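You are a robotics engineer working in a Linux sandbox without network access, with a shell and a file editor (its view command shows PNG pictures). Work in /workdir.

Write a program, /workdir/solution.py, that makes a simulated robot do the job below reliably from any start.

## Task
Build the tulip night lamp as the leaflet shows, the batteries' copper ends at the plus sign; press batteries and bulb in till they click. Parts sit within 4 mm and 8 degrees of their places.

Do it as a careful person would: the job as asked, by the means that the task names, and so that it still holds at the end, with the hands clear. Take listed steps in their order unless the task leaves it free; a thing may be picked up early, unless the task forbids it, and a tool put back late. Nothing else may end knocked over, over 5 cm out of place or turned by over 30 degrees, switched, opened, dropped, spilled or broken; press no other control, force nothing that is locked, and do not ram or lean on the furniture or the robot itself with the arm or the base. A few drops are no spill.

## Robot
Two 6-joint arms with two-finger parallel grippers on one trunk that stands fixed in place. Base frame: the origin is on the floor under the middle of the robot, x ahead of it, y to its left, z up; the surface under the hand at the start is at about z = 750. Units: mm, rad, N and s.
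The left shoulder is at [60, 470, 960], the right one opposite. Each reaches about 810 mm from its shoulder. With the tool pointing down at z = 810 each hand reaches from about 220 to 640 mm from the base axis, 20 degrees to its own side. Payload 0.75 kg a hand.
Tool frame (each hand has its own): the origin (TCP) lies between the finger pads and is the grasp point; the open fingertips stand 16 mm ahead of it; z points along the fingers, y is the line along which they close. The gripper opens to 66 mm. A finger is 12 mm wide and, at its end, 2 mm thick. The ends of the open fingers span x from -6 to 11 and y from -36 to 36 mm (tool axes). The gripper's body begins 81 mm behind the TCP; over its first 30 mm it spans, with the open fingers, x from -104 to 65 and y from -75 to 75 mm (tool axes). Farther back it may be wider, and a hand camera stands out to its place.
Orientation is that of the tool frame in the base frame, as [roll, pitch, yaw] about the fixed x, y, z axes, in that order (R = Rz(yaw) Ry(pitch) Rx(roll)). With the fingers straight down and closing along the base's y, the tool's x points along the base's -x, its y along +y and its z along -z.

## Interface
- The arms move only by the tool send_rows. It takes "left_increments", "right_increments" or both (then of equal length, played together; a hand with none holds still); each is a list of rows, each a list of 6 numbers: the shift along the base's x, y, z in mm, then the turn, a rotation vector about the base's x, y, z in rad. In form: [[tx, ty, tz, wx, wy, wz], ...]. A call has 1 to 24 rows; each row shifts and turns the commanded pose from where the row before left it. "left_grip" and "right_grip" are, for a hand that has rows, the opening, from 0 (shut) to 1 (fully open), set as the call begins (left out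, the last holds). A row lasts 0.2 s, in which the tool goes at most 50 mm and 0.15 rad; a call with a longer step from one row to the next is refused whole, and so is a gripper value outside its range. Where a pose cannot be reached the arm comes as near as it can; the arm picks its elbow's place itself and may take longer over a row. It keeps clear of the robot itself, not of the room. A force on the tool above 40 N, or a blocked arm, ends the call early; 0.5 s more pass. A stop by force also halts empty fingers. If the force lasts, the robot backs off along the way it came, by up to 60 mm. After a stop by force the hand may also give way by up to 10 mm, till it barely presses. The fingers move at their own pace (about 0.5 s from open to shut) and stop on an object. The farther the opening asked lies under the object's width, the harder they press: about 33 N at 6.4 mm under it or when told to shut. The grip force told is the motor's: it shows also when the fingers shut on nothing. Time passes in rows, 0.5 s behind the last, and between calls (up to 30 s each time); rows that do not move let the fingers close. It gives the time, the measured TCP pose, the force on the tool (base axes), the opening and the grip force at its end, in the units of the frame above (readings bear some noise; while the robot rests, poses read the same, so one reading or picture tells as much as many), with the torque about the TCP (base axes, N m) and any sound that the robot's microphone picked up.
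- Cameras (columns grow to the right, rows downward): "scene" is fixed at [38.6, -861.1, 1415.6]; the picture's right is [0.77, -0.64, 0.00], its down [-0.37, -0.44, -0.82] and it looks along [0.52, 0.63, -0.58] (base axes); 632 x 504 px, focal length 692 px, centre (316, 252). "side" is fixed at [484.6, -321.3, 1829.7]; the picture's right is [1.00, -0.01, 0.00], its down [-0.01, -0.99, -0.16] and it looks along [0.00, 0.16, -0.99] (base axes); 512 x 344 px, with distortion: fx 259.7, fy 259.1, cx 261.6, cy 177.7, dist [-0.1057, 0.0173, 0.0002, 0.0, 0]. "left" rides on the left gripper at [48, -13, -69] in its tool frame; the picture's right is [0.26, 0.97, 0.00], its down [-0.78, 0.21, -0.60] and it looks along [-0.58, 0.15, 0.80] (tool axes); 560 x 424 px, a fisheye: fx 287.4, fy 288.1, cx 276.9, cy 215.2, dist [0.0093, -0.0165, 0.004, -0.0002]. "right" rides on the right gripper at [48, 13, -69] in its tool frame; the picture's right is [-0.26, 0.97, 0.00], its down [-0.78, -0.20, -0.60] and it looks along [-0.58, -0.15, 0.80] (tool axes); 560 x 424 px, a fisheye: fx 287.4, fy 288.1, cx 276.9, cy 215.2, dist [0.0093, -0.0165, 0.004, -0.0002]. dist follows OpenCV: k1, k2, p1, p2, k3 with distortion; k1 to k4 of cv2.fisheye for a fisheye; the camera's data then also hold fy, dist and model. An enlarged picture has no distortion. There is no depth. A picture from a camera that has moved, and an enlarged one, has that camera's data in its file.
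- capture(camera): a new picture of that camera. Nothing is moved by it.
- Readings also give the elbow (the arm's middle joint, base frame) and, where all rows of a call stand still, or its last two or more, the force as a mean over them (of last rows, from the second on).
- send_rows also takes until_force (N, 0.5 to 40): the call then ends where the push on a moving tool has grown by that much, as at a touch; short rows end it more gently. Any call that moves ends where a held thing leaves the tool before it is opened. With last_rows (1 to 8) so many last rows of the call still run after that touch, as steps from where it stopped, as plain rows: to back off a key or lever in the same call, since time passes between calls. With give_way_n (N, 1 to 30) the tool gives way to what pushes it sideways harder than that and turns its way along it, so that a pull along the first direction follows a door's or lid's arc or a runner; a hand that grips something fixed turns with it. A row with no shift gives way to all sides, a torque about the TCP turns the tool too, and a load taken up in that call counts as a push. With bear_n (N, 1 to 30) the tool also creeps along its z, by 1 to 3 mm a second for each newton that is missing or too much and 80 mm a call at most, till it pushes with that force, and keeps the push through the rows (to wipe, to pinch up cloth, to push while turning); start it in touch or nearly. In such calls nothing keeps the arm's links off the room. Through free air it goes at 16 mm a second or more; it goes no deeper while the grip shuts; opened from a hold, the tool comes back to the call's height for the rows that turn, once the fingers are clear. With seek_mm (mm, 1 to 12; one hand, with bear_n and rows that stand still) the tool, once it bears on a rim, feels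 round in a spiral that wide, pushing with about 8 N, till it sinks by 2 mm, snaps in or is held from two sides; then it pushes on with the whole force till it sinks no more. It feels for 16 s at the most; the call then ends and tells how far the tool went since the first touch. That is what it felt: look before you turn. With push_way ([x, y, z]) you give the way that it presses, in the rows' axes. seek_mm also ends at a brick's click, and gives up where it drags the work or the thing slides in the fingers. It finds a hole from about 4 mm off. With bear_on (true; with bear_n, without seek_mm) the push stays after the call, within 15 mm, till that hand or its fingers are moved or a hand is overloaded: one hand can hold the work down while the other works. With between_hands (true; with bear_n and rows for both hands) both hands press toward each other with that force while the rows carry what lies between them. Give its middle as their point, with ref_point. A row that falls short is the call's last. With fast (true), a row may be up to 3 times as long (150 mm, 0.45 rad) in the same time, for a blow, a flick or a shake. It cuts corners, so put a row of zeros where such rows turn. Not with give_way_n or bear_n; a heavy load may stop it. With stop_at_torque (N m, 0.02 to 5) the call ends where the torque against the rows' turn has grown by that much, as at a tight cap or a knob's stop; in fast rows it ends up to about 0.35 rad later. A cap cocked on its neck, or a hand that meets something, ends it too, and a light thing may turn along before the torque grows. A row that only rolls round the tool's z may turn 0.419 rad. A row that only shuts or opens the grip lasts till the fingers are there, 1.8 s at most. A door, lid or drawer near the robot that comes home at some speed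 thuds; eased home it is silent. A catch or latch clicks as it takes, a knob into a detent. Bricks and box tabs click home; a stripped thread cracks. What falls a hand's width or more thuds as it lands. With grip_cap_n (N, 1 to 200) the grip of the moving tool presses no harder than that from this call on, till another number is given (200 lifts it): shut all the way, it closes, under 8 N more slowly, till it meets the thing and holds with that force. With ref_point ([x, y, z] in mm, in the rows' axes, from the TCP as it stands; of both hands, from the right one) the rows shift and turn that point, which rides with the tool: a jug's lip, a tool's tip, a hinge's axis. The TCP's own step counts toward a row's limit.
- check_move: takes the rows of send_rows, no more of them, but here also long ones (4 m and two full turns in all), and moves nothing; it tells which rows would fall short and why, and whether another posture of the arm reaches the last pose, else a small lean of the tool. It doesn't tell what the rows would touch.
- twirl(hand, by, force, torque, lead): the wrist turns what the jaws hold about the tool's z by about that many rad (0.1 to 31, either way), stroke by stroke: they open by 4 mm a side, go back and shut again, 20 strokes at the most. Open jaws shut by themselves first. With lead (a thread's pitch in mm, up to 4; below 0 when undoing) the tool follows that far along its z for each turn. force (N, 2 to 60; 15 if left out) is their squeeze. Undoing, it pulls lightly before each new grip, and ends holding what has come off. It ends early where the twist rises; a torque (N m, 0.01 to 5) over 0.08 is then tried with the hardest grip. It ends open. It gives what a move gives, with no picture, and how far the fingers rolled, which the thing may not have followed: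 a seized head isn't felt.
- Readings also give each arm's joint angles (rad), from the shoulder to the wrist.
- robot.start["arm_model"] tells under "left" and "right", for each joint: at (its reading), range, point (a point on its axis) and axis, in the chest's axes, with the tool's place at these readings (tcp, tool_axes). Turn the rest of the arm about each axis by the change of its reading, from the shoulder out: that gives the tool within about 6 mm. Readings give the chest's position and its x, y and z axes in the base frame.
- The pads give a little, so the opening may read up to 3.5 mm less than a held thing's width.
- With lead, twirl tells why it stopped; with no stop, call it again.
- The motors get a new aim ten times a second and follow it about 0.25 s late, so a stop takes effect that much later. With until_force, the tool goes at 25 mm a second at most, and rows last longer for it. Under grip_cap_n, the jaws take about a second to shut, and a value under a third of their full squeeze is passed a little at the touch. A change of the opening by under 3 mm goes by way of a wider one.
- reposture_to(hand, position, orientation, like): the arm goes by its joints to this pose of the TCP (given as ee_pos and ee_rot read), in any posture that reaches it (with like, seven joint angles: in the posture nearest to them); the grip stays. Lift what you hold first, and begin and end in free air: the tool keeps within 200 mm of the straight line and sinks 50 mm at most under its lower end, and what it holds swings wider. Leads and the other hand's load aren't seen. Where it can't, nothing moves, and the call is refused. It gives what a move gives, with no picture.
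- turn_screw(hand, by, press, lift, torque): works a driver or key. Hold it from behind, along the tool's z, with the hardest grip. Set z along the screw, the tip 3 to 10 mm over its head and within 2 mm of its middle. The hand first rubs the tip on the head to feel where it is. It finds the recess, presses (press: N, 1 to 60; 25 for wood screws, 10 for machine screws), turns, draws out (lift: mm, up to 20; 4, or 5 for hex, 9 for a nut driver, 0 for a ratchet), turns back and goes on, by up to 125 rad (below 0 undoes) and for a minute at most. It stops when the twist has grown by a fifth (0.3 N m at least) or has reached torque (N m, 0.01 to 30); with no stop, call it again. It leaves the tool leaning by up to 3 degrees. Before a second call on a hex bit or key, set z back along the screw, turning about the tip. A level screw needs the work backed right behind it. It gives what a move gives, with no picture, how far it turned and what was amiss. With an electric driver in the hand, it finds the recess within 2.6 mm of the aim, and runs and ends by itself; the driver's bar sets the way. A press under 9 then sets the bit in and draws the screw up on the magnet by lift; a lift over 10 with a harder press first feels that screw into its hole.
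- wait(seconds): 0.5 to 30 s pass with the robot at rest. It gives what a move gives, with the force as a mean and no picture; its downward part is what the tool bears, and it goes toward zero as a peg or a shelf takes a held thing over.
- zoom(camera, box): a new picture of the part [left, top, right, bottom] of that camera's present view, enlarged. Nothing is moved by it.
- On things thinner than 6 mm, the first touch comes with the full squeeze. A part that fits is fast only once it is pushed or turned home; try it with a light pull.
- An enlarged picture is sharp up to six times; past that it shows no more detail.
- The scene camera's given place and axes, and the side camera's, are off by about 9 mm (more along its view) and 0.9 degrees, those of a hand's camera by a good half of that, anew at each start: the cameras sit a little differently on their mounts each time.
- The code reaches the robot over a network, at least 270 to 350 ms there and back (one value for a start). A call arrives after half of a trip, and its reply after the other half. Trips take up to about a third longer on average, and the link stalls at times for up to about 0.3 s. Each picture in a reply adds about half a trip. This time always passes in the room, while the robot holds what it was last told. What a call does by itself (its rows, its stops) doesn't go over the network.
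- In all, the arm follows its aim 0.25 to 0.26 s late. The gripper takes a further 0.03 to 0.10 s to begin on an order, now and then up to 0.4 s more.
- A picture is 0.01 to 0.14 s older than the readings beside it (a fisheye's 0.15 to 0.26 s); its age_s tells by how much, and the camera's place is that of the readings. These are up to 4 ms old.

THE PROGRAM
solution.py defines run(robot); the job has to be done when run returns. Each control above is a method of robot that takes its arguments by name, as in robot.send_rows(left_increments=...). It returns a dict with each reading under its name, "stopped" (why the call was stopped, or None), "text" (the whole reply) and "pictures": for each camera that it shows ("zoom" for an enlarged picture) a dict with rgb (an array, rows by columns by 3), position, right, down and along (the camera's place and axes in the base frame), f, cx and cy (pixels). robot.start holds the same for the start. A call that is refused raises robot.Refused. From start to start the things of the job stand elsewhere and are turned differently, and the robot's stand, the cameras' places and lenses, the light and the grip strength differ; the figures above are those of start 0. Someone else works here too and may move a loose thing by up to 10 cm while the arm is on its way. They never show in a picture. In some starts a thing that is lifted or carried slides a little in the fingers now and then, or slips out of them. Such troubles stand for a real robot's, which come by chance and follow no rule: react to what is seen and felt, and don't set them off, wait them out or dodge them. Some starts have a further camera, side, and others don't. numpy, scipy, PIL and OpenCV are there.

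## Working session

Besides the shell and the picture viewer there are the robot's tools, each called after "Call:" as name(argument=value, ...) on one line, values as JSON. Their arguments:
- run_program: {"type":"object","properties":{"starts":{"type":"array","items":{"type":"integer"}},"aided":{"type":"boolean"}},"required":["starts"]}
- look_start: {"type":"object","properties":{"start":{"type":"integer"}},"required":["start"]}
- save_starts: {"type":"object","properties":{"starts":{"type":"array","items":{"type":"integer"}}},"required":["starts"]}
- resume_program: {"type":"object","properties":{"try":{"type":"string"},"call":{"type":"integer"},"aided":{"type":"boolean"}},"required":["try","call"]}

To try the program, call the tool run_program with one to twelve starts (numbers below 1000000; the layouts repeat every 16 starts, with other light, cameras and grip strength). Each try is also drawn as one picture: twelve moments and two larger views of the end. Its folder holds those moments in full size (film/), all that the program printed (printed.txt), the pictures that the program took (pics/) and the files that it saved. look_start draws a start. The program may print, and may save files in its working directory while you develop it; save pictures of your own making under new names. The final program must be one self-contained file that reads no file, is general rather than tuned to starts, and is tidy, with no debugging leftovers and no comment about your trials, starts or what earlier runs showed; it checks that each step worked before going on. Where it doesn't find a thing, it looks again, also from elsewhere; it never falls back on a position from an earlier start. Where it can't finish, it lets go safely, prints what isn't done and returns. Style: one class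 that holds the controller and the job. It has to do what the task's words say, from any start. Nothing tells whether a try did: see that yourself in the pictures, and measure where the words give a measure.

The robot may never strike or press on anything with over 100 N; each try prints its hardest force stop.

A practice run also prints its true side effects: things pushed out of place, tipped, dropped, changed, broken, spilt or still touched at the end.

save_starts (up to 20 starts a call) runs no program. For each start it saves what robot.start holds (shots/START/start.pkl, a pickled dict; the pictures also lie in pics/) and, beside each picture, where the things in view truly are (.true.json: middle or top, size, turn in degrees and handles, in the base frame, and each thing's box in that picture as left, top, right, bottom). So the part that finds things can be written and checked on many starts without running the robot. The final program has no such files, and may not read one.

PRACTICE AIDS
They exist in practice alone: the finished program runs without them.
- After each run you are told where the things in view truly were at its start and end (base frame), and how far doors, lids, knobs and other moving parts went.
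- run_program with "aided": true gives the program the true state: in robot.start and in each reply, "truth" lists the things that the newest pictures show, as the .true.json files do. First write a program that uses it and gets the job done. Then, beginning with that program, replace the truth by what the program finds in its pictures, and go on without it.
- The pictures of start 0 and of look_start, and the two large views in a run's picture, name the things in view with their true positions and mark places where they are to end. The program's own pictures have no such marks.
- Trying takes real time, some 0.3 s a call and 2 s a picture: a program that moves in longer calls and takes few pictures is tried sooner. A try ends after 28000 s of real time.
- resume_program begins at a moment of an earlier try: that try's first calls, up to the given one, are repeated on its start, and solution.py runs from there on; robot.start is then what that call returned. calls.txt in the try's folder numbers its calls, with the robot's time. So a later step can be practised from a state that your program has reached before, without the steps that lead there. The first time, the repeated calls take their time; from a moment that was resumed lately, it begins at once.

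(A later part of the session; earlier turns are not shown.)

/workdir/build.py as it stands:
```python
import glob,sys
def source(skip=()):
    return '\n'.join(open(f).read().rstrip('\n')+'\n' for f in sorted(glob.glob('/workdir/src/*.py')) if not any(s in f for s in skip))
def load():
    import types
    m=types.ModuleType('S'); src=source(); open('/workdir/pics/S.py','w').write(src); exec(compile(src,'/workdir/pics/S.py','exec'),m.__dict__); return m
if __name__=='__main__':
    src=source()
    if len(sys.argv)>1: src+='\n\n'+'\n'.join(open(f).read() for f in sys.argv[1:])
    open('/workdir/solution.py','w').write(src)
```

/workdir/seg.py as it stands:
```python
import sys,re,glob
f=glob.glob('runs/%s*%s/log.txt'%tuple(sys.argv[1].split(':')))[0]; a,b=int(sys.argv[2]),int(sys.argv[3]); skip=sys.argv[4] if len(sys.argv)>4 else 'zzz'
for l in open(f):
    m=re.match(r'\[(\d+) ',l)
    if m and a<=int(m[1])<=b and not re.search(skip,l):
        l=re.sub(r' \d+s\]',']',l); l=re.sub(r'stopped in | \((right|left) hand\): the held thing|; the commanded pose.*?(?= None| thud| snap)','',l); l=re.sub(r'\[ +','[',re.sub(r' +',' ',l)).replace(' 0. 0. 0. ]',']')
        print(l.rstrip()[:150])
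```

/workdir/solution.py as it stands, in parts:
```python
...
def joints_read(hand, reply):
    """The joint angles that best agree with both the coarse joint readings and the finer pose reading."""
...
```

View /workdir/runs/025_start75/film.png

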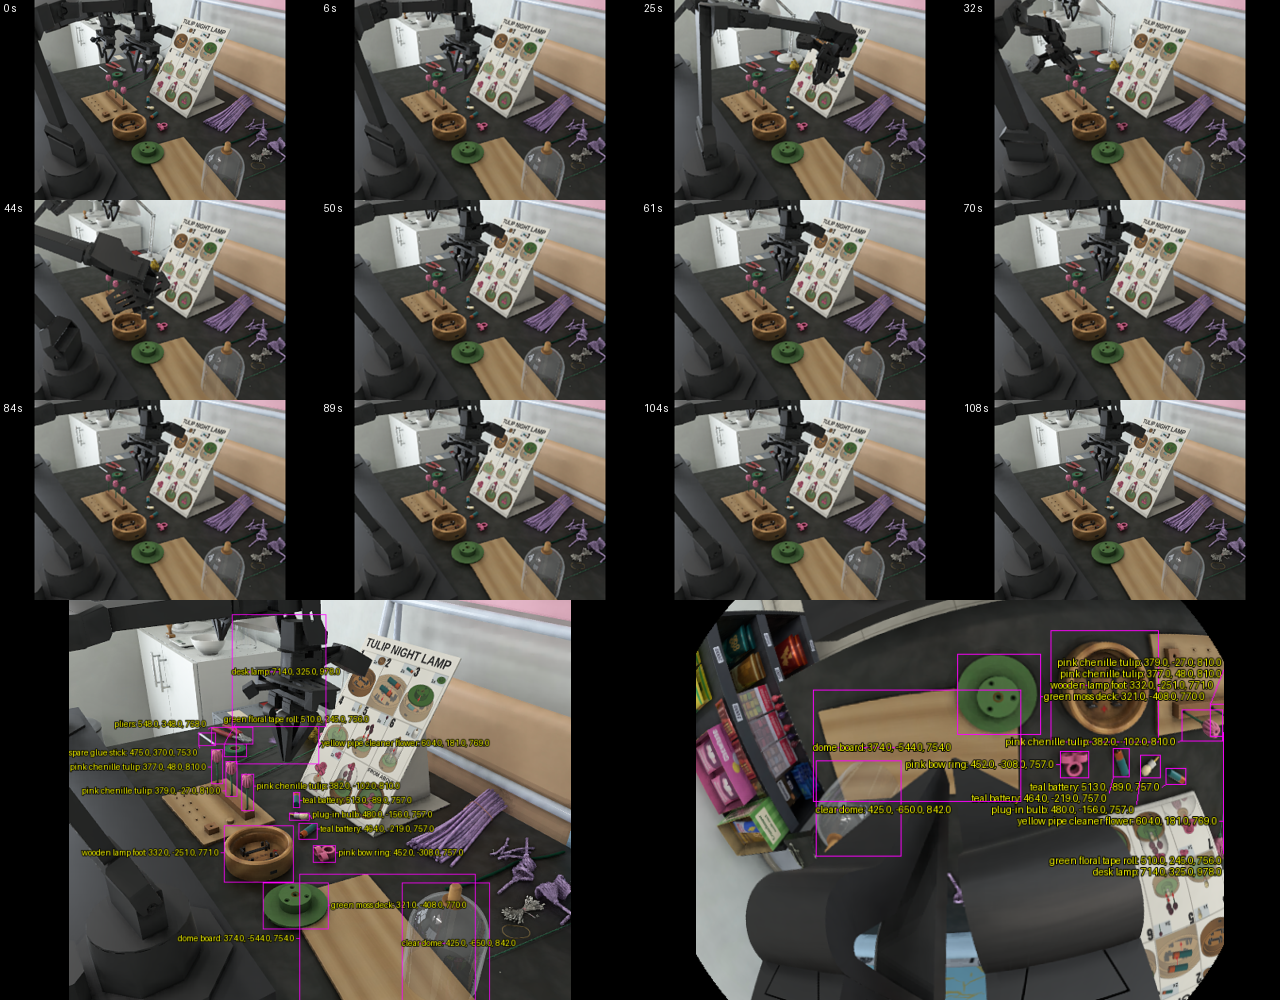

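```bash
cd /workdir && python3 -c "
import pickle,numpy as np
np.set_printoptions(precision=3,suppress=True,linewidth=200)
V=pickle.load(open('runs/025_start75/views.pkl','rb'))
for v in V: print(v['n'],v['hand'],v['q'],v['T'][:3,3].round())
"; grep -B3 -A6 blocked runs/025_start78/log.txt | cut -c1-200; cat runs/025_start75/pics/000_left.json
```

```text
3 right [ 0.513 -0.234  1.778  0.003  1.604  0.408] [ 261. -321. 1144.]
4 right [ 0.513 -0.234  1.778  0.003  1.604  0.408] [ 261. -321. 1144.]
5 right [ 0.513 -0.234  1.778  0.003  1.604  0.408] [ 261. -321. 1144.]
7 right [ 1.557 -0.876  2.403 -0.439  1.653 -1.302] [ 153. -400. 1115.]
9 right [-0.083  0.119  1.708  0.52   1.454 -2.485] [ 451. -475. 1039.]
11 right [ 0.937 -0.29   2.191 -0.175  0.747 -2.138] [ 306. -242. 1067.]
13 right [-0.122  0.012  1.672  0.318  1.866 -2.169] [ 376. -515. 1093.]
15 right [-0.703 -0.567  2.44   0.661  1.435 -2.347] [ 220. -550. 1023.]
18 left [-0.626  0.876  0.024 -0.01   2.213 -0.632] [ 423.  159. 1162.]
19 left [-0.626  0.876  0.024 -0.01   2.213 -0.632] [ 423.  159. 1162.]
21 left [-0.627  0.876  0.024 -0.01   2.213 -0.632] [ 423.  159. 1162.]
22 left [-0.627  0.876  0.024 -0.01   2.213 -0.632] [ 423.  159. 1162.]
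24 left [-0.627  0.876  0.024 -0.01   2.213 -0.632] [ 423.  159. 1162.]
25 left [-0.627  0.876  0.024 -0.01   2.213 -0.632] [ 423.  159. 1162.]
27 left [-0.627  0.876  0.024 -0.01   2.213 -0.632] [ 423.  159. 1162.]
28 left [-0.627  0.876  0.024 -0.01   2.213 -0.632] [ 423.  159. 1162.]
30 left [-0.627  0.876  0.024 -0.01   2.213 -0.632] [ 423.  159. 1162.]
31 left [-0.627  0.876  0.024 -0.01   2.213 -0.632] [ 423.  159. 1162.]
33 left [-0.627  0.876  0.024 -0.01   2.213 -0.632] [ 423.  159. 1162.]
34 left [-0.627  0.876  0.024 -0.01   2.213 -0.632] [ 423.  159. 1162.]
36 left [-0.627  0.876  0.024 -0.01   2.213 -0.634] [ 423.  159. 1162.]
37 left [-0.627  0.876  0.024 -0.01   2.213 -0.634] [ 423.  159. 1162.]
39 left [-0.627  0.875  0.025 -0.01   2.213 -0.634] [ 423.  159. 1162.]
40 left [-0.627  0.875  0.025 -0.01   2.213 -0.634] [ 423.  159. 1162.]
42 left [-0.627  0.875  0.025 -0.01   2.213 -0.634] [ 423.  159. 1162.]
43 left [-0.627  0.875  0.025 -0.01   2.213 -0.634] [ 423.  159. 1162.]
45 left [-0.627  0.875  0.025 -0.01   2.213 -0.634] [ 423.  159. 1162.]
46 left [-0.627  0.875  0.025 -0.01   2.213 -0.634] [ 423.  159. 1162.]
48 left [-0.627  0.875  0.025 -0.009  2.213 -0.634] [ 423.  159. 1162.]
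49 left [-0.627  0.875  0.025 -0.009  2.213 -0.634] [ 423.  159. 1162.]
51 left [-0.627  0.875  0.025 -0.009  2.213 -0.634] [ 423.  159. 1162.]
52 left [-0.627  0.875  0.025 -0.009  2.213 -0.634] [ 423.  159. 1162.]
[495 1095s]     mv r [ 49.5   5.3 -60.2 -10.4  -1.6  58.4] -> [ 492.1  -53.2 1023.8] F [-0.8 -0.1  0.9] gap 38.8 g0.0
[496 1095s] fit track ring 0.91 moved [-1.4 -1.5 -0.8  0.1  0.2  0. ] vs [-3.   0.1  2.8]
[496 1095s] fit track dome 0.87 moved [ 0.8  1.6  0.4  0.1  0.  -0. ] vs [-3.3  0.3  0.6]
[497 1100s]   ! right stopped in row 11 (right hand): the arm was blocked; the commanded pose is now the measure None F [-3.6 -4.6 -4.1]
[497 1100s]     mv r [-10.   -3.3 -49.9   3.2  -6.7   2.3] -> [ 492.4  -52.8 1017.4] F [-3.6 -4.6 -4.1] gap 38.8 g0.0
[498 1102s]     mv r [-10.  -12.9  40.9   0.1  -0.4  -0. ] -> [ 484.1  -64.4 1049.3] F [-0.8  0.  -4.1] gap 38.8 g0.0
[498 1102s] picked False
[500 1106s] fit find ring 0.87 moved [ 0.3 -0.  -0.2  0.2  0.2  0. ] vs [-2.6  0.   2.6]
[503 1115s] fit track ring 0.87 moved [ 1.4  1.   1.  -1.   0.2 -0.2] vs [-1.2  1.2  3.6]
[503 1115s] plan ring [484.8 -52.6 930.3] right cost 3.8 final lean 30 gap 33
--
[506 1123s] fit track dome 0.88 moved [-0.2  0.4  0.1  0.1  0.1 -0. ] vs [-3.3  0.5  0.6]
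[507 1128s]     mv r [  2.2   1.7 -63.9  14.4   1.7   3.3] -> [499.8 -41.3 951.7] F [-1.3 -0.2  0.3] gap 32.4 g0.0
[508 1132s]     mv r [-16.6 -14.   22.1   7.4  -6.2   4.7] -> [498.4 -41.2 949.8] F [-1.8 -1.8 -1.6] gap 32.8 g0.3
[509 1136s]   ! right stopped in row 15 (right hand): the arm was blocked; the commanded pose is now the measure None F [-3.7 -5.5 -3.5]
[509 1136s]     mv r [-15.1 -14.1  24.1   7.4  -7.6   3.3] -> [490.6 -41.2 979.1] F [-3.7 -5.5 -3.5] gap 32.5 g0.0
[510 1139s]     mv r [ -8.3 -11.2  43.1   0.2  -0.3  -0. ] -> [ 484.1  -50.5 1011.5] F [-0.5 -2.4 -4.2] gap 32.5 g0.1
[512 1143s] fit find ring 0.88 moved [-1.9  0.1  0.3 -0.  -0.3 -0.5] vs [-2.7  1.3  2.8]
[514 1148s] fit track ring 0.80 moved [-1.  -0.9 -0.6  1.3  0.4  0.4] vs [-3.6  0.2  2.2]
[514 1148s] plan ring [480.4 -54.4 929. ] right cost 4.1 final lean -30 gap 39
[514 1148s] square up
{"position": [307.2, -25.1, 1038.0], "right": [-0.2573, 0.9659, 0.028], "down": [0.7837, 0.1916, 0.5907], "along": [0.5653, 0.174, -0.8064], "f": 287.4, "cx": 276.9, "cy": 215.2, "fy": 288.1, "dist": [0.0093, -0.0165, 0.004, -0.0002], "model": "fisheye", "age_s": 0.229}
```

Call:
save_starts(starts=[75])

```text
shots/75: start.pkl, pics/000_scene.true.json, pics/000_right.true.json, pics/000_left.true.json, pics/000_side.true.json
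```

```bash
cd /workdir && python3 build.py >/dev/null; cat > s75.py <<'E'
import pickle,numpy as np,glob
from solution import *
np.set_printoptions(precision=3,suppress=True,linewidth=200)
for f in sorted(glob.glob('shots/*/start.pkl'),key=lambda f:int(f.split('/')[1])):
    s=pickle.load(open(f,'rb'))
    print(f.split('/')[1],*[(h,joints_read(h,s),s[h+'_ee_pos']) for h in('left','right')])
print(s['arm_model']['left'])
E
python3 s75.py | sed 's/array//g' | cut -c1-1500
```

```text
0 ('left', ([-0.932,  0.423,  1.046, -0.002,  1.686, -0.93 ]), [342.1, 90.0, 1039.6]) ('right', ([ 0.867,  0.058,  1.451, -0.   ,  1.644,  0.866]), [302.0, -185.1, 1074.9])
1 ('left', ([-0.71 ,  0.138,  1.396,  0.   ,  1.62 , -0.707]), [361.5, 210.9, 1060.0]) ('right', ([0.902, 0.279, 1.245, 0.002, 1.63 , 0.901]), [330.6, -126.6, 1046.2])
2 ('left', ([-0.93 ,  0.412,  1.136, -0.   ,  1.607, -0.929]), [342.1, 91.5, 1018.5]) ('right', ([0.596, 0.209, 1.389, 0.   , 1.553, 0.595]), [406.1, -235.3, 1033.2])
3 ('left', ([-0.894,  0.232,  1.36 ,  0.   ,  1.564, -0.89 ]), [325.8, 139.6, 1032.6]) ('right', ([0.876, 0.139, 1.314, 0.002, 1.7  , 0.874]), [313.4, -165.4, 1084.5])
4 ('left', ([-0.934,  0.433,  1.232,  0.   ,  1.491, -0.932]), [343.0, 87.4, 979.3]) ('right', ([ 0.633,  0.141,  1.395, -0.002,  1.614,  0.63 ]), [382.2, -234.3, 1059.5])
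5 ('left', ([-0.951,  0.513,  1.019, -0.   ,  1.624, -0.949]), [348.1, 66.0, 1004.1]) ('right', ([0.696, 0.082, 1.473, 0.002, 1.6  , 0.696]), [352.2, -225.1, 1059.0])
6 ('left', ([-0.929,  0.414,  1.264, -0.002,  1.478, -0.927]), [341.4, 92.8, 979.0]) ('right', ([0.705, 0.122, 1.492, 0.003, 1.54 , 0.702]), [358.8, -215.1, 1038.0])
7 ('left', ([-1.054,  0.295,  1.15 , -0.   ,  1.709, -1.052]), [277.0, 87.8, 1067.8]) ('right', ([0.736, 0.241, 1.413, 0.   , 1.503, 0.731]), [375.3, -184.4, 1012.7])
8 ('left', ([-0.928,  0.401,  1.108, -0.   ,  1.646, -0.925]), [341.1, 94.7, 1031.6]) ('right', ([ 0.715,  0.159,  1.55 , -0.002,  1.443,  0.714]), [363.5, -207.2, 1005.7])
9 ('left', ([-0.95 ,  0.517,  0.925, -0.002,  1.716, -0.948]), [347.2, 67.8, 1030.5]) ('right', ([0.686, 0.041, 1.396, 0.002, 1.711, 0.686]), [344.5, -237.0, 1097.4])
10 ('left', ([-1.058,  0.305,  1.182,  0.   ,  1.665, -1.056]), [277.7, 83.5, 1053.7]) ('right', ([ 0.67 , -0.026,  1.452, -0.002,  1.723,  0.67 ]), [332.2, -254.9, 1104.8])
11 ('left', ([-1.007,  0.802,  0.599, -0.   ,  1.757, -1.004]), [353.7, 5.5, 976.9]) ('right', ([ 0.468, -0.222,  1.665,  0.   ,  1.709,  0.466]), [316.4, -340.2, 1104.3])
12 ('left', ([-0.988,  0.684,  0.81 , -0.   ,  1.663, -0.984]), [352.7, 26.1, 978.2]) ('right', ([ 0.499, -0.255,  1.943, -0.002,  1.464,  0.497]), [304.4, -337.6, 1030.6])
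13 ('left', ([-0.516,  0.106,  1.497,  0.002,  1.55 , -0.515]), [398.1, 278.6, 1042.6]) ('right', ([1.048, 0.232, 1.211, 0.002, 1.709, 1.045]), [270.6, -104.0, 1076.8])
14 ('left', ([-0.703,  0.12 ,  1.602,  0.   ,  1.431, -0.702]), [357.2, 218.4, 1005.6]) ('right', ([0.93 , 0.416, 1.258, 0.002, 1.48 , 0.927]), [341.6, -91.6, 979.4])
15 ('left', ([-0.721,  0.183,  1.478, -0.   ,  1.494, -0.719]), [367.3, 199.8, 1017.3]) ('right', ([ 0.67 ,  0.279,  1.466, -0.   ,  1.407,  0.668]), [399.8, -201.1, 980.1])
75 ('left', ([-1.023,  1.035,  0.175,  0.   ,  1.961, -1.021]), [353.6, -10.7, 968.6]) ('right', ([ 0.447, -0.159,  1.832, -0.   ,  1.478,  0.445]), [337.6, -337.1, 1035.2])
{'at': [1.02241, 1.03463, 0.0, 0.17471, 0.00035, 1.9621, 1.02119], 'range': [[-3.05433, 3.05433], [-1.81514, 1.22173], [0.0, 0.0], [0.03491, 3.10669], [-3.05433, 3.05433], [-1.8326, 2.19911], [-3.05433, 3.05433]], 'point': [[60.0, 470.0, -48.0], [60.0, 470.0, 0.0], [60.0, 470.0, 0.0], [210.3, 223.9, 102.1], [307.8, 64.3, 172.8], [356.6, -15.5, 208.2], [354.9, -12.9, 103.5]], 'axis': [[0.0, 0.0, -1.0], [0.8534, 0.5213, 0.0], [0.0, 0.0, 0.0], [0.8534, 0.5213, 0.0], [-0.4876, 0.7983, -0.3536], [0.8535, 0.5211, -0.0004], [0.0159, -0.0253, 0.9996]], 'slides': [False, False, False, False, False, False, False], 'tcp': [353.5, -10.5, 8.5], 'tool_axes': [[-0.9999, 0.0004, 0.0151], [0.0008, 0.9997, 0.0253], [-0.0151, 0.0253, -0.9996]]}
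```

```bash
cd /workdir && python3 -c "
import pickle,numpy as np,glob
np.set_printoptions(precision=3,suppress=True,linewidth=200)
V=pickle.load(open('runs/025_start78/views.pkl','rb'))
for v in V:
    if 490<v['n']<516: print(v['n'],v['hand'],v['q'],v['T'][:3,3].round(), v['error'][:6])
Q=np.array([v['q'] for f in glob.glob('runs/02[3-5]*/views.pkl') if '75' not in f for v in pickle.load(open(f,'rb'))])
print(Q.min(0),Q.max(0),np.percentile(Q,[.5,99.5],axis=0))
"; python3 seg.py 025:78 440 500 'fit track|fit held' | head -70
```

```text
491 right [ 0.784  1.012  0.026 -0.016  1.885 -0.77 ] [ 449. -112. 1081.] [ 0.012 -0.002  0.004 -0.046  0.024  0.006]
494 right [ 0.972  0.995  0.136 -0.452  1.974  1.763] [ 404.    3. 1062.] [ 0.012 -0.002  0.004 -0.046  0.024  0.006]
496 right [ 0.862  1.039  0.02  -0.295  1.803  0.705] [ 424.  -38. 1064.] [ 0.012 -0.002  0.004 -0.046  0.024  0.006]
500 right [ 0.808  0.963  0.026 -0.065  1.904  1.239] [ 419.  -33. 1111.] [ 0.012 -0.002  0.004 -0.046  0.024  0.006]
503 right [ 0.556  1.099  0.019  0.6    2.011 -0.894] [ 483. -162. 1041.] [ 0.012 -0.002  0.004 -0.046  0.024  0.006]
506 right [ 0.948  1.042  0.031 -0.559  1.843  0.644] [ 407.  -36. 1064.] [ 0.012 -0.002  0.004 -0.046  0.024  0.006]
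512 right [0.736 1.011 0.021 0.101 1.888 0.115] [ 427.  -91. 1082.] [ 0.012 -0.002  0.004 -0.046  0.024  0.006]
514 right [ 1.074  1.118  0.031 -0.737  1.864  1.203] [ 380.   19. 1028.] [ 0.012 -0.002  0.004 -0.046  0.024  0.006]
[-1.66  -0.881  0.019 -2.372  0.164 -2.972] [1.684 1.214 2.922 2.098 2.19  2.892] [[-1.477 -0.524  0.423 -1.104  0.437 -2.672]
 [ 1.29   1.058  2.539  1.214  2.005  2.524]]
[440] mv r [1.8 1.1 -8.8] -> [312.8 -12.6 770.7] F [-3.2 -3.5 3.2] gap 39.2 g0.0
[441] ! right row 5 left the tool None F [2.9 2.3 0.8]
[441] mv r [0. 0. 0. 0. 0. 0.] -> [314.3 -10.4 771.3] F [2.9 2.3 0.8] gap 25.0 g1.7
[442] ! right row 2 left the tool None F [1.2 2.2 0.3]
[442] mv r [0. 0. 0. 0. 0. 0.] -> [314.4 -10.3 771.2] F [1.2 2.2 0.3] gap 24.8 g1.0
[443] mv r [2. 2.9 54.5 0.8 -0.6 0.1] -> [315.6 -13.8 808.8] F [0.1 0.6 -4.1] gap 24.0 g0.1
[443] lost ring [315.5 -13.2 750.4]
[444] mv r [0. 0. 0. 0. 0. 0.] -> [314.9 -13. 809.7] F [0.3 -0.5 -3.8] gap 38.7 g0.1
[445] mv r [-0.3 -0.7 40.1 -0. -0. -0. ] -> [316.8 -12.6 849.1] F [0.3 1.3 -4.5] gap 38.7 g0.0
[445] picked False
[447] fit find ring 0.92 moved [-1.2 -1.5 0.8 1.2 -0.3 -5.7] vs [-3.2 -0.7 2.4]
[450] plan ring [313.6 -14.8 750.7] right cost 4.7 final lean 30 gap 33
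[451] mv r [-3. 8.7 -25.7 15.8 15.2 -104. ] -> [312.7 -13.3 802.4] F [0.6 0.4 2.3] gap 33.2 g0.1
[453] mv r [4.3 -2.5 -5.1 3.9 2.8 0.2] -> [315. -14.2 796.5] F [1.4 -0.6 2.6] gap 33.2 g0.0
[454] mv r [-0.8 -1.5 -8.9] -> [313.4 -15.4 788.2] F [1.4 0. 2.8] gap 33.2 g0.1
[455] mv r [0.8 -0.3 -8.3] -> [313.3 -15.9 779.7] F [0.9 0.9 2.3] gap 33.2 g0.0
[456] mv r [0.9 0.2 -8.1] -> [312. -17. 769.6] F [-1.2 -2.5 2.3] gap 33.2 g0.1
[457] mv r [0. 0. 0. 0. 0. 0.] -> [311.6 -17.2 769.2] F [-3. -3.8 1.9] gap 24.7 g1.6
[458] mv r [4.3 7. 63.4 1.6 -1.1 0.2] -> [314. -16.4 808.7] F [0.4 -0.3 -4.2] gap 24.7 g1.8
[459] picked True
[460] mv r [168. -43.5 174.7 -12.1 -0.7 -84.4] -> [456.2 -31.4 1019.2] F [-7.1 -8.3 -4.4] gap 24.7 g1.6
[461] mv r [168. -43.5 174.7 -12.1 -0.7 -84.4] -> [489.1 -50.6 1018.3] F [-2.6 -2.9 -0.2] gap 24.7 g1.6
[463] mv r [-2.7 -4.2 -30.2 3.5 1.5 -2.7] -> [491.4 -56.9 970.2] F [8.9 10.6 2.5] gap 24.7 g1.5
[464] mv r [-6.7 4. 10.] -> [483.7 -52.8 977.6] F [-0.2 -0.6 -2.4] gap 24.7 g1.8
[466] mv r [2.7 -1.9 1.6 1.9 -2.8 0.1] -> [486.4 -53.9 979.6] F [8.9 10.9 1.8] gap 24.7 g1.9
[467] mv r [-1.6 -0.1 -5.] -> [485.1 -54. 974.4] F [8.7 10.2 2.4] gap 24.7 g1.2
[468] mv r [-0.9 0.4 -1.6] -> [483.8 -54.2 972.8] F [4.7 5.1 -0.6] gap 24.7 g1.5
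[469] mv r [0.5 0.6 -5.2] -> [483.9 -53.7 969.3] F [8.2 9.8 1. ] gap 24.7 g2.2
[470] mv r [0.3 0.1 -5.6] -> [484.5 -53.1 967.3] F [7.5 9. 3.4] gap 24.7 g1.8
[471] mv r [-0.4 -0.6 -5.1] -> [483.5 -54.7 965.9] F [3.3 4.6 1.9] gap 24.7 g1.8
[472] mv r [0.6 0.9 -4.8] -> [484.2 -53.4 964.3] F [4.6 6.2 2.1] gap 24.7 g1.6
[473] mv r [-0.2 -0.4 -5.8] -> [483.8 -53.7 957.4] F [5.1 5.8 1.1] gap 24.7 g1.6
[474] mv r [0.3 -0.2 -5.3] -> [483.8 -53.4 953.7] F [3.5 5.2 0.8] gap 24.7 g2.4
[475] mv r [0.2 -0.5 -3.4] -> [483.3 -54.4 947. ] F [5.7 7.2 2.7] gap 24.7 g2.1
[475] sunk 2.17
[476] mv r [-1.7 -0.1 9.4 0.5 -0.6 0.5] -> [483.2 -54.2 947.2] F [7. 9.4 1.6] gap 24.6 g0.8
[477] seated True 4.41 1.79 False
[478] mv r [0. 0. 0. 0. 0. 0.] -> [482.5 -54.1 948.1] F [2.9 3.9 -1.7] gap 32.5 g0.0
[479] mv r [-1. 0.7 45.3 0.4 0.1 0.1] -> [482. -53.2 1000.6] F [-3.6 -4.6 -3.6] gap 32.5 g0.0
[479] placed True
[480] checked True 0.79 0.76
[481] #### done [('wooden la', [485.0, -56.0, 771.0], -87.0, 0), ('clear dom', [486.0, -54.0, 869.0], 141.0, 0), ('pink bow ', [481.0, -54.0, 935.0], 
[481] #### variant turn
[481] === install ring
[483] fit find ring 0.86 moved [-0.3 0.3 -0. -0.2 -0. -0.4] vs [-4.1 -1.2 2.1]
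[488] fit detect ring 0.44 moved [0.6 -15.4 -3.5 -0.4 0. -174.5] vs [-105.9 142.4 -176.3]
[489] fit detect ring 0.49 moved [17.1 -14.1 16.8 -0.3 0.9 -78.9] vs [-88.8 67.6 -155.9]
[491] fit find ring 0.86 moved [1.6 2.2 0.3 0.5 -0.7 0.1] vs [-2.5 0.9 2.3]
[494] plan ring [484.4 -52.1 930.3] right cost 2.3 final lean 30 gap 39
[495] mv r [49.5 5.3 -60.2 -10.4 -1.6 58.4] -> [492.1 -53.2 1023.8] F [-0.8 -0.1 0.9] gap 38.8 g0.0
[497] ! right row 11 (right hand): the arm was blocked None F [-3.6 -4.6 -4.1]
[497] mv r [-10. -3.3 -49.9 3.2 -6.7 2.3] -> [492.4 -52.8 1017.4] F [-3.6 -4.6 -4.1] gap 38.8 g0.0
[498] mv r [-10. -12.9 40.9 0.1 -0.4 -0. ] -> [484.1 -64.4 1049.3] F [-0.8 0. -4.1] gap 38.8 g0.0
[498] picked False
[500] fit find ring 0.87 moved [0.3 -0. -0.2 0.2 0.2 0. ] vs [-2.6 0. 2.6]
```

```bash
cd /workdir && python3 r2.py 025 r | grep -A1 -E "^(64|77|74|66)" | cut -c1-400; grep -n "install ring" runs/025_start77/log.txt runs/025_start64/log.txt runs/025_start74/log.txt| head; cat x_ring2.py
```

```text
64 BATT@85 |l-75/5* P- |l75/5* P s5/1 |r-75/1 P- |r75/2 P- |r-75/3 P BATT@194 |r75/1 P DECK@234 |r12/0 P BULB@262 |r55/0 P TULI@296 |r40/4 P TULI@338 |r40/0 P TULI@379 |r33/0 P chk(N 1 0) ! P(32.3,g1.1) s4/4 DOME@456 |r32/0 P 
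   ring@502: |r15/4 ! P(32.7,g1.7) LOST X |r30/4 ! LOST P- Exception: dev abort
--
66 BATT@86 |l90/4* P s3/8 |r-75/2 slid P BATT@147 |l90/4* P slid s4/4 |r-75/1 P DECK@208 |r12/0 P BULB@234 |r90/3 P TULI@264 |r48/4 P chk(T 2 4) TULI@309 |r33/0 P TULI@354 |r25/0 P DOME@438 |r22/0 ! LOST P- |r12/0 P 
   ring@488: |r-15/4 ! P(32.5,g0.7) #done #turn 
--
74 BATT@74 |l-135/24* P s4/1 |r90/9 P BATT@157 |r90/1 P DECK@189 |r12/0 P ! LOST X |r12/0 P BULB@234 |r55/0 slid P TULI@264 |r40/0 P chk(N 0 0) TULI@309 |r33/0 P slid chk(N 0 0) TULI@362 |r25/0 P DOME@403 |r32/0 P 
   ring@447: |l15/8* P(24.7,g2.2) s3/2 |r15/2 ! P(24.5,g2.0) slid s15/25 ! LOST X |r30/5 ! P(32.7,g1.7) slid #done #turn 
--
77 BATT@75 |l-90/4* P |r-90/0 P BATT@140 |r-90/0 P DECK@169 |r-0/0 P BULB@197 |l65/2 P TULI@229 |l57/6 P TULI@272 |r40/2 P TULI@320 |r25/0 P chk(N 0 0) DOME@361 |r22/0 P 
   ring@403: |r15/0 P(24.5,g1.8) s15/10 s25/1 s4/1 #done #turn 
runs/025_start77/log.txt:466:[403 891s] === install ring
runs/025_start77/log.txt:549:[466 1029s] === install ring
runs/025_start64/log.txt:555:[502 1129s] === install ring
runs/025_start74/log.txt:506:[447 950s] === install ring
runs/025_start74/log.txt:701:[618 1292s] === install ring
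runs/025_start74/log.txt:761:[672 1408s] === install ring
runs/025_start74/log.txt:835:[730 1524s] === install ring
def build(s):
    Base.build(s)
    dome,ring=s.of_kind('dome')[0],s.of_kind('ring')[0]
    def truth(tag):
        s.look(s.arms[0]); s.say(tag,[(t['name'][:9],t['centre'],t['yaw'],t['tilt']) for t in s.spy.truth if 'ring' in t['name'] or 'clear dome' in t['name'] or 'foot' in t['name']])
    truth('#### done')
    for name,shut in (('turn',.93),('A',.955),('B',.905)):
        s.say('#### variant',name); s.finds=0; s.surveys=0; ring.failures=[]; s.lamp=[p for p in s.lamp if p is not ring]; HANDLING['ring'].shut=shut
        if name=='turn':
            s.install(ring,dome,spin(.21)@pose(p=Z*143))
        else:
            s.find(ring); here=s.ease(ring,ring.T,60); best=None
            for via in s.stopovers(ring):
                a,b=min(zip(here,s.ease(ring,via,50)),key=lambda p:p[0].cost+p[1].cost+p[0].hold.cost)
                p=Record(arm=a.arm,hold=a.hold,gap=a.gap,cost=a.cost+b.cost+a.hold.cost,final=False,grasp=inv(ring.T)@a.tool,goal=b.tool@inv(a.hold.T))
                best=p if best is None or p.cost<best.cost else best
            s.trace('plan',ring,best)
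            if s.pick(ring,best): s.place(ring,best,None)
            s.install(ring,dome,pose(p=Z*143))
        truth('result')
Dev.build=build
```

```bash
cd /workdir && python3 seg.py 025:77 412 440; echo; python3 seg.py 025:74 490 530; echo;  python3 seg.py 025:74 196 216;  echo; python3 seg.py 025:66 444 456
```

```text
[412] mv r [-1.6 -0.1 -7.] -> [255.4 -16.8 790. ] F [1.4 1.3 2.5] gap 39.0 g0.1
[413] mv r [-0.6 -0.4 -9.3] -> [254. -17.2 780.5] F [-0.4 0.5 2.6] gap 39.0 g0.0
[414] mv r [0.8 -0.1 -9.1] -> [253.7 -17.5 771.1] F [0. -0.1 1.3] gap 39.0 g0.0
[415] mv r [0. 0. 0. 0. 0. 0.] -> [253.6 -17.8 770.7] F [-0.1 -1.1 3.5] gap 24.5 g1.3
[416] mv r [4.2 6.9 62.6 1.6 -1.1 0.1] -> [254.4 -17.4 810.4] F [0.3 0. -3.8] gap 24.5 g1.8
[417] fit held ring 0.79 moved [0.1 0.8 -0.8 1.1 0.5 0.6] vs [2.1 -0.7 1.7]
[417] picked True
[418] mv r [188.8 -112.8 160.5 -7. -4.6 -109.4] -> [388. -78.1 1017.7] F [-5.2 -5.6 -4.1] gap 24.5 g1.6
[419] mv r [188.8 -112.8 160.5 -7. -4.6 -109.4] -> [447.1 -124.1 994.1] F [2.2 2.4 2.2] gap 24.5 g1.9
[420] fit track dome 0.86 moved [-0. 0.5 0.4 0.2 -0. -0. ] vs [1. -3.4 1.1]
[420] fit held ring 0.80 moved [-0.1 0.1 -0.1 0.5 0.3 0.4] vs [2.7 -4.4 2.3]
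[421] mv r [-3.9 -2.2 -2.1 4.3 1.3 1.3] -> [444. -125.8 985.5] F [3.9 3.4 2.1] gap 24.5 g1.6
[422] fit track dome 0.84 moved [0.3 0.1 -0.4 0.1 -0. -0. ] vs [1.3 -3.4 0.8]
[422] fit held ring 0.80 moved [0.1 -0. 0. -0. -0.2 -0. ] vs [2.4 -4.5 1.9]
[423] mv r [-1.4 1. -7.6] -> [442. -124.3 978.9] F [1.6 2.3 2.7] gap 24.5 g2.4
[424] mv r [0.1 -0.1 -5.8] -> [441.3 -125. 972.8] F [3.7 3.5 2.3] gap 24.5 g2.1
[425] mv r [0.9 0.7 -5.8] -> [442.3 -123.7 971.2] F [1.5 1.4 1.8] gap 24.5 g1.7
[426] mv r [-0.2 -0.8 -5.4] -> [442.1 -124.4 965.9] F [1. 0.3 2.5] gap 24.4 g1.9
[427] mv r [-0.1 0. -5.4] -> [442.3 -124.3 962.2] F [-1. -0.9 2.9] gap 24.7 g1.8
[428] mv r [-0.3 -0.1 -4.2] -> [442.2 -124.5 959.4] F [2.5 1.8 5.6] gap 24.6 g2.6
[428] sunk 11.69
[429] mv r [-0.3 0.1 7. 0.3 -0.5 0.2] -> [442.1 -124.7 959.1] F [0.3 1.2 1.7] gap 25.3 g4.1
[430] fit track dome 0.90 moved [-0.3 0.1 -0.1 -0. -0. 0. ] vs [1. -4.3 0.7]
[430] fit held ring 0.82 moved [0.7 0.4 3.4 1.5 -10. -3.2] vs [2. -3.8 1.8]
[430] seated True 14.95 10.42 False
[431] mv r [-0.6 1.4 56.1 1.7 -1.1 0.2] -> [442.9 -122.9 996.5] F [0.9 0.9 -3.4] gap 24.5 g1.4
[432] mv r [2.8 -4.8 -28.8 -2.7 11.6 2.7] -> [444.7 -129.7 988.8] F [2.4 2. 2.7] gap 24.5 g1.9
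[433] fit track dome 0.74 moved [0.7 -1.3 5.3 -0. -0. -0. ] vs [1.7 -3.7 1. ]
[433] fit held ring 0.92 moved [0. -0.4 -0.4 -1. -0.4 -2.3] vs [2.2 -4.3 2.6]
[434] mv r [1.4 2.7 17.9 1.7 -1.3 2.6] -> [446.9 -125. 993.1] F [8. 5.9 3.1] gap 24.5 g1.6
[435] mv r [-2. -0.6 -7.3] -> [444.7 -125.4 982. ] F [7.9 7.8 2.5] gap 24.5 g1.6
[436] fit track dome 0.84 moved [0.1 -0. -0.2 0. -0.1 -0. ] vs [1.6 -3.7 0.7]
[436] fit held ring 0.92 moved [0. -0.1 -0.1 -0.8 0.1 -0.4] vs [2.1 -4.4 1.7]
[437] mv r [-0.3 0.2 -5.1] -> [444.4 -125.5 976.9] F [8.3 7.5 1.5] gap 24.5 g1.9
[438] mv r [-0.1 0.3 -5.1] -> [443.7 -125.7 974.3] F [7.9 6.7 2. ] gap 24.5 g2.2
[439] mv r [0.6 0.5 -5.7] -> [444.4 -124.3 974.3] F [5.2 6.5 5.4] gap 24.5 g0.8
[439] sunk 24.86
[440] mv r [-0.4 0.1 8.2 0.7 -0.7 0.2] -> [444.1 -124.6 974.1] F [7.4 7.5 2.3] gap 24.5 g1.6

[490] mv r [1. 1. -7.8] -> [417.1 5.5 778.2] F [-4. -6.8 6.6] gap 39.1 g0.7
[491] mv r [0.4 0.4 -1.5] -> [417.4 5.9 778. ] F [-5.1 -8.3 6.7] gap 39.2 g0.4
[492] mv r [0.3 0.3 -1.4] -> [418.1 6.9 777.9] F [-7.3 -10.2 9.6] gap 39.2 g0.9
[493] mv r [0.3 -0.3 -1.3] -> [418.2 7.2 778. ] F [-6.1 -9.6 9.9] gap 39.3 g1.5
[494] ! right row 5 left the tool None F [-1. -2.1 0.8]
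[494] mv r [0. 0. 0. 0. 0. 0.] -> [420.4 8.4 775.5] F [-1. -2.1 0.8] gap 24.8 g3.0
[495] mv r [0. 0. 0. 0. 0. 0.] -> [420.6 8.4 775.5] F [-1. -1. 1.] gap 24.5 g1.9
[496] mv r [2.5 2.1 56.9 0.7 -0.8 -0. ] -> [418.9 8.7 812.2] F [-1.7 -0.7 -3.9] gap 24.5 g2.0
[497] fit held ring 0.71 moved [-0.1 1.1 2.4 -0.1 -0.9 -2.4] vs [-0.7 2.5 0.3]
[497] picked True
[498] mv r [168.2 -239.8 164.6 -1.1 -2.4 -96.3] -> [534.5 -129.1 1033. ] F [-4.2 -2.8 -0.7] gap 24.5 g1.5
[499] mv r [168.2 -239.8 164.6 -1.1 -2.4 -96.3] -> [578.7 -205.9 977. ] F [13. 7.4 2.7] gap 24.5 g2.3
[500] fit track dome 0.90 moved [-0.2 -0.1 0.2 -0. -0.1 0. ] vs [-0.3 4.9 -0.3]
[500] fit held ring 0.82 moved [1.7 -0.6 -1.5 -0.1 -1.9 -3.1] vs [0.6 4.6 -0.2]
[501] mv r [8.6 -21.9 9.7 3.9 -2.4 -5.2] -> [588.6 -227.9 988. ] F [8.3 4.6 1.3] gap 24.5 g1.9
[502] mv r [-1.9 1.2 -5.4] -> [586.4 -226.9 982.4] F [12.2 6.1 2.7] gap 24.5 g2.5
[503] fit track dome 0.90 moved [0. -0.2 0.1 -0. 0.1 -0. ] vs [-0.1 4.7 -0.2]
[503] fit held ring 0.75 moved [-0. -0.2 -0. -0.7 0.2 -0.7] vs [0.8 4.7 -0.1]
[504] mv r [0. 1.1 -9.6] -> [584.8 -225.9 972.7] F [9. 4.6 1.4] gap 24.5 g1.9
[505] mv r [3.1 -2. 6.4 0.7 -0.1 1.1] -> [587.9 -228. 984. ] F [10.4 4.6 2. ] gap 24.5 g2.6
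[506] mv r [-1. 1.3 -9.] -> [587.3 -225.6 973.9] F [11.2 6.1 1.9] gap 24.5 g1.7
[507] mv r [-1. -0.3 -1.4] -> [586.4 -226.2 970. ] F [12.4 6.4 1.8] gap 24.5 g2.2
[508] mv r [-0. 0.2 -5.9] -> [586.1 -226.1 965.9] F [12.3 5.7 2. ] gap 24.5 g2.0
[509] mv r [0.2 0.2 -4.8] -> [586.1 -225.8 964.3] F [12. 5.7 3.6] gap 24.0 g1.6
[510] mv r [0. -0.2 -5.9] -> [585.7 -225.9 959.6] F [10.5 5.5 3.5] gap 24.0 g1.7
[511] mv r [0.5 -0. -4.3] -> [586. -226.1 958.4] F [9.8 4.4 6.3] gap 24.6 g3.9
[511] sunk 13.85
[512] mv r [-1.2 -0.2 9.4 0.3 -0.8 -0.2] -> [585.4 -226.3 958.6] F [11.1 6.2 2. ] gap 24.9 g4.0
[513] fit track dome 0.87 moved [-0.3 0.1 0.4 0.1 -0.1 0. ] vs [0.4 4.7 0.2]
[513] fit slid ring 0.72 moved [4.6 -0.3 0.6 -0.3 -24.1 -3.8] vs [2.7 3.5 -2.1]
[513] seated True 15.05 24.96 False
[514] ! right row 5 left the tool None F [4.9 3.6 2.3]
[514] mv r [0.6 1.7 22.2 -0.5 1.6 0.3] -> [584.1 -225.2 998.7] F [4.9 3.6 2.3] gap 24.2 g1.9
[515] mv r [0. 0. 0. 0. 0. 0.] -> [584. -225.2 998.4] F [4.7 2.2 2.6] gap 24.1 g1.2
[516] mv r [-32. -17.5 -35.7 -0.3 25.4 3.4] -> [551.6 -244.2 964.5] F [5.7 1.4 1.5] gap 24.1 g1.0
[517] fit track dome 0.86 moved [-0.1 0.7 -0. -0. 0.1 -0. ] vs [-0.6 4.5 0.2]
[517] fit held ring 0.68 moved [-1.1 -0. 1.4 -0.1 2. -1.4] vs [-0. 4.1 -0.7]
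[518] mv r [4.1 1. 7.4 -1.2 -2.2 -0.3] -> [555.8 -244.7 980.6] F [-0.2 -1.6 2. ] gap 24.1 g1.1
[519] mv r [32.5 19.9 -2.6] -> [556.1 -244.7 978.9] F [-0.4 -1.3 1.3] gap 24.1 g0.9
[520] mv r [32.3 19.9 -0.9] -> [556.1 -244.6 978.6] F [-0.4 -1.2 1.1] gap 24.1 g1.6
[521] mv r [32.3 19.8 -0.6] -> [556.1 -244.5 977.5] F [-1.7 -0.2 1.4] gap 24.1 g1.3
[522] mv r [32.3 19.7 0.5] -> [556.4 -244. 976.3] F [-2.2 -1.3 1.9] gap 24.1 g1.6
[523] mv r [32. 19.2 1.7] -> [556.8 -243.5 976.1] F [-1.6 -0.1 0.6] gap 24.1 g1.8
[524] mv r [31.5 18.7 1.9] -> [557.2 -243.1 975.6] F [-1.7 -1.6 1.6] gap 24.1 g0.8
[525] mv r [31.2 18.3 2.4] -> [557.1 -242.9 975.5] F [-2.2 -1. 1.7] gap 24.1 g1.5
[526] mv r [31.3 18.1 2.5] -> [557.1 -242.8 975.4] F [-1.6 -0.8 1.3] gap 24.1 g1.1
[527] mv r [31.3 17.9 2.6] -> [557.3 -242.4 974.9] F [-1. -0.7 1.7] gap 24.1 g1.2
[528] mv r [31. 17.6 3.1] -> [557.4 -242.3 974.8] F [-0.5 -0.7 1.3] gap 24.1 g1.2
[529] mv r [31. 17.5 3.2] -> [557.4 -242.2 974.8] F [-0.8 -1. 1.8] gap 24.1 g1.5
[530] mv r [-9.3 -4.3 32.3 0.2 -0.7 0. ] -> [550.5 -244.7 982.1] F [1.9 0.5 -2.2] gap 24.1 g1.8

[196] mv r [-0.3 0.8 -9.7] -> [412.5 -413.3 795.5] F [1.7 -0.2 2.8] gap 65.6 g0.1
[197] mv r [-0.4 1. -9.5] -> [411.9 -411.7 786.4] F [2. 0.4 3.5] gap 65.6 g0.0
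[198] mv r [0. 0. 0. 0. 0. 0.] -> [411.6 -411.7 785.8] F [-1.3 -0.9 5. ] gap 55.0 g32.3
[199] mv r [7. 2.3 56.2 0.6 -1.6 -0.1] -> [409.3 -409.1 827.3] F [-1.1 -0.1 -4.7] gap 55.0 g32.1
[200] fit held deck 0.84 moved [-0.3 -0.1 0.1 -0.1 -0. -0.3] vs [1.2 3.6 1.3]
[200] picked True
[201] ! right row 11 left the tool None F [6.4 1.7 -2.2]
[201] mv r [170.9 177.1 -8.7 0.4 1.1 60.9] -> [489.9 -352.8 839.1] F [6.4 1.7 -2.2] gap 0.1 g25.1
[201] lost deck [489.2 -352.6 752.4]
[202] mv r [2.7 1.4 14.4 0.4 -0.8 -0. ] -> [488.7 -352.7 850.2] F [0.7 0.5 -4. ] gap 0.1 g24.7
[202] placed False
[204] fit find deck 0.08 moved [-16.2 -13.2 2.1 0.6 2.8 -2.4] vs [30. 22.7 -3.5]
[206] fit detect deck 0.87 moved [0.4 -3. 5.5 -0.1 -0. 89.5] vs [1.3 3.9 1.5]
[208] fit find deck 0.78 moved [-0.2 -0.6 0.1 -0.1 0.1 0.1] vs [1.2 3.3 1.6]
[208] plan deck [445.2 -385.7 759.6] right cost 0.1 final lean 12 gap 66
[209] mv r [27.4 -23.8 -49.2 17.1 -4.3 -46.8] -> [451.1 -386.8 821.4] F [1.3 0. 2.1] gap 66.1 g0.2
[210] fit track deck 0.87 moved [-0.3 0.1 -0.1 0. -0. 0. ] vs [0.9 3.5 1.5]
[211] mv r [-4.5 -0.8 -8.6 2.3 -0.8 1.2] -> [446.8 -388.3 814.9] F [1.3 0.4 3.1] gap 66.1 g0.0
[212] mv r [-0.9 1.9 -7.3] -> [445.9 -386. 806.7] F [1.3 0.1 2.3] gap 66.1 g0.0
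[213] mv r [-0.8 0.4 -7.] -> [445.5 -386.1 800. ] F [0.6 0.8 2.7] gap 66.1 g0.0
[214] mv r [-0.4 0.5 -7.1] -> [444.9 -385.6 792.2] F [2. -0.2 3.4] gap 66.1 g0.1
[215] mv r [0.3 0.1 -6.4] -> [445.6 -385.5 786.5] F [0.7 1.1 2.7] gap 66.1 g0.1
[216] mv r [0. 0. 0. 0. 0. 0.] -> [445.5 -385.4 786.3] F [-1.3 -0.1 4.2] gap 54.9 g32.3

[444] mv r [-0.3 2.1 -4.6] -> [443.9 -524.5 947. ] F [1.4 -0.1 3. ] gap 35.8 g0.0
[445] mv r [-0. 0.3 -8.3] -> [443.4 -524.2 938.9] F [0.1 -0.2 2.7] gap 35.8 g0.1
[446] mv r [0.4 -0.1 -8.4] -> [443.8 -524.4 930.6] F [0.8 -0.7 3.8] gap 35.8 g0.0
[447] mv r [0.1 0.2 -8.5] -> [443.9 -524.5 922.1] F [0.3 -0.1 2.7] gap 35.8 g0.0
[448] mv r [0. 0. 0. 0. 0. 0.] -> [444.1 -524.6 921.6] F [-0.5 -1.8 10. ] gap 15.1 g31.0
[449] ! right row 7 left the tool None F [0.2 -0.3 0. ]
[449] mv r [2.9 0.5 58.3 0. -1.7 0. ] -> [444.1 -522.5 961.8] F [0.2 -0.3 0. ] gap 0.0 g24.1
[449] lost dome [441.4 -520.8 751.1]
[450] mv r [0. 0. 0. 0. 0. 0.] -> [444.2 -522.5 961.9] F [-0.2 -0.4 -0.6] gap 36.2 g0.1
[451] mv r [0.3 -0.3 46.8 -0.2 -0.8 0.1] -> [444.1 -522. 997.1] F [0.5 0.6 -4. ] gap 36.2 g0.1
[451] picked False
[453] fit find dome 0.97 moved [1.4 -2.2 7. -0.6 -0.9 -0.6] vs [-8.2 -1.1 0.1]
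[453] plan dome [442.7 -523.1 758.1] right cost 0.4 final lean 12 gap 36
[454] mv r [40.7 -30.2 -19.6 7.7 6. -5.8] -> [443.2 -523.6 960.3] F [0.1 0.3 3.3] gap 36.1 g0.1
[455] fit track dome 0.94 moved [0.2 0.1 -0.2] vs [-7.9 -0.9 -0.2]
[456] mv r [0.9 0.2 -15.6] -> [443.7 -522.4 944.9] F [0.3 -0.6 2.5] gap 36.1 g0.1
```

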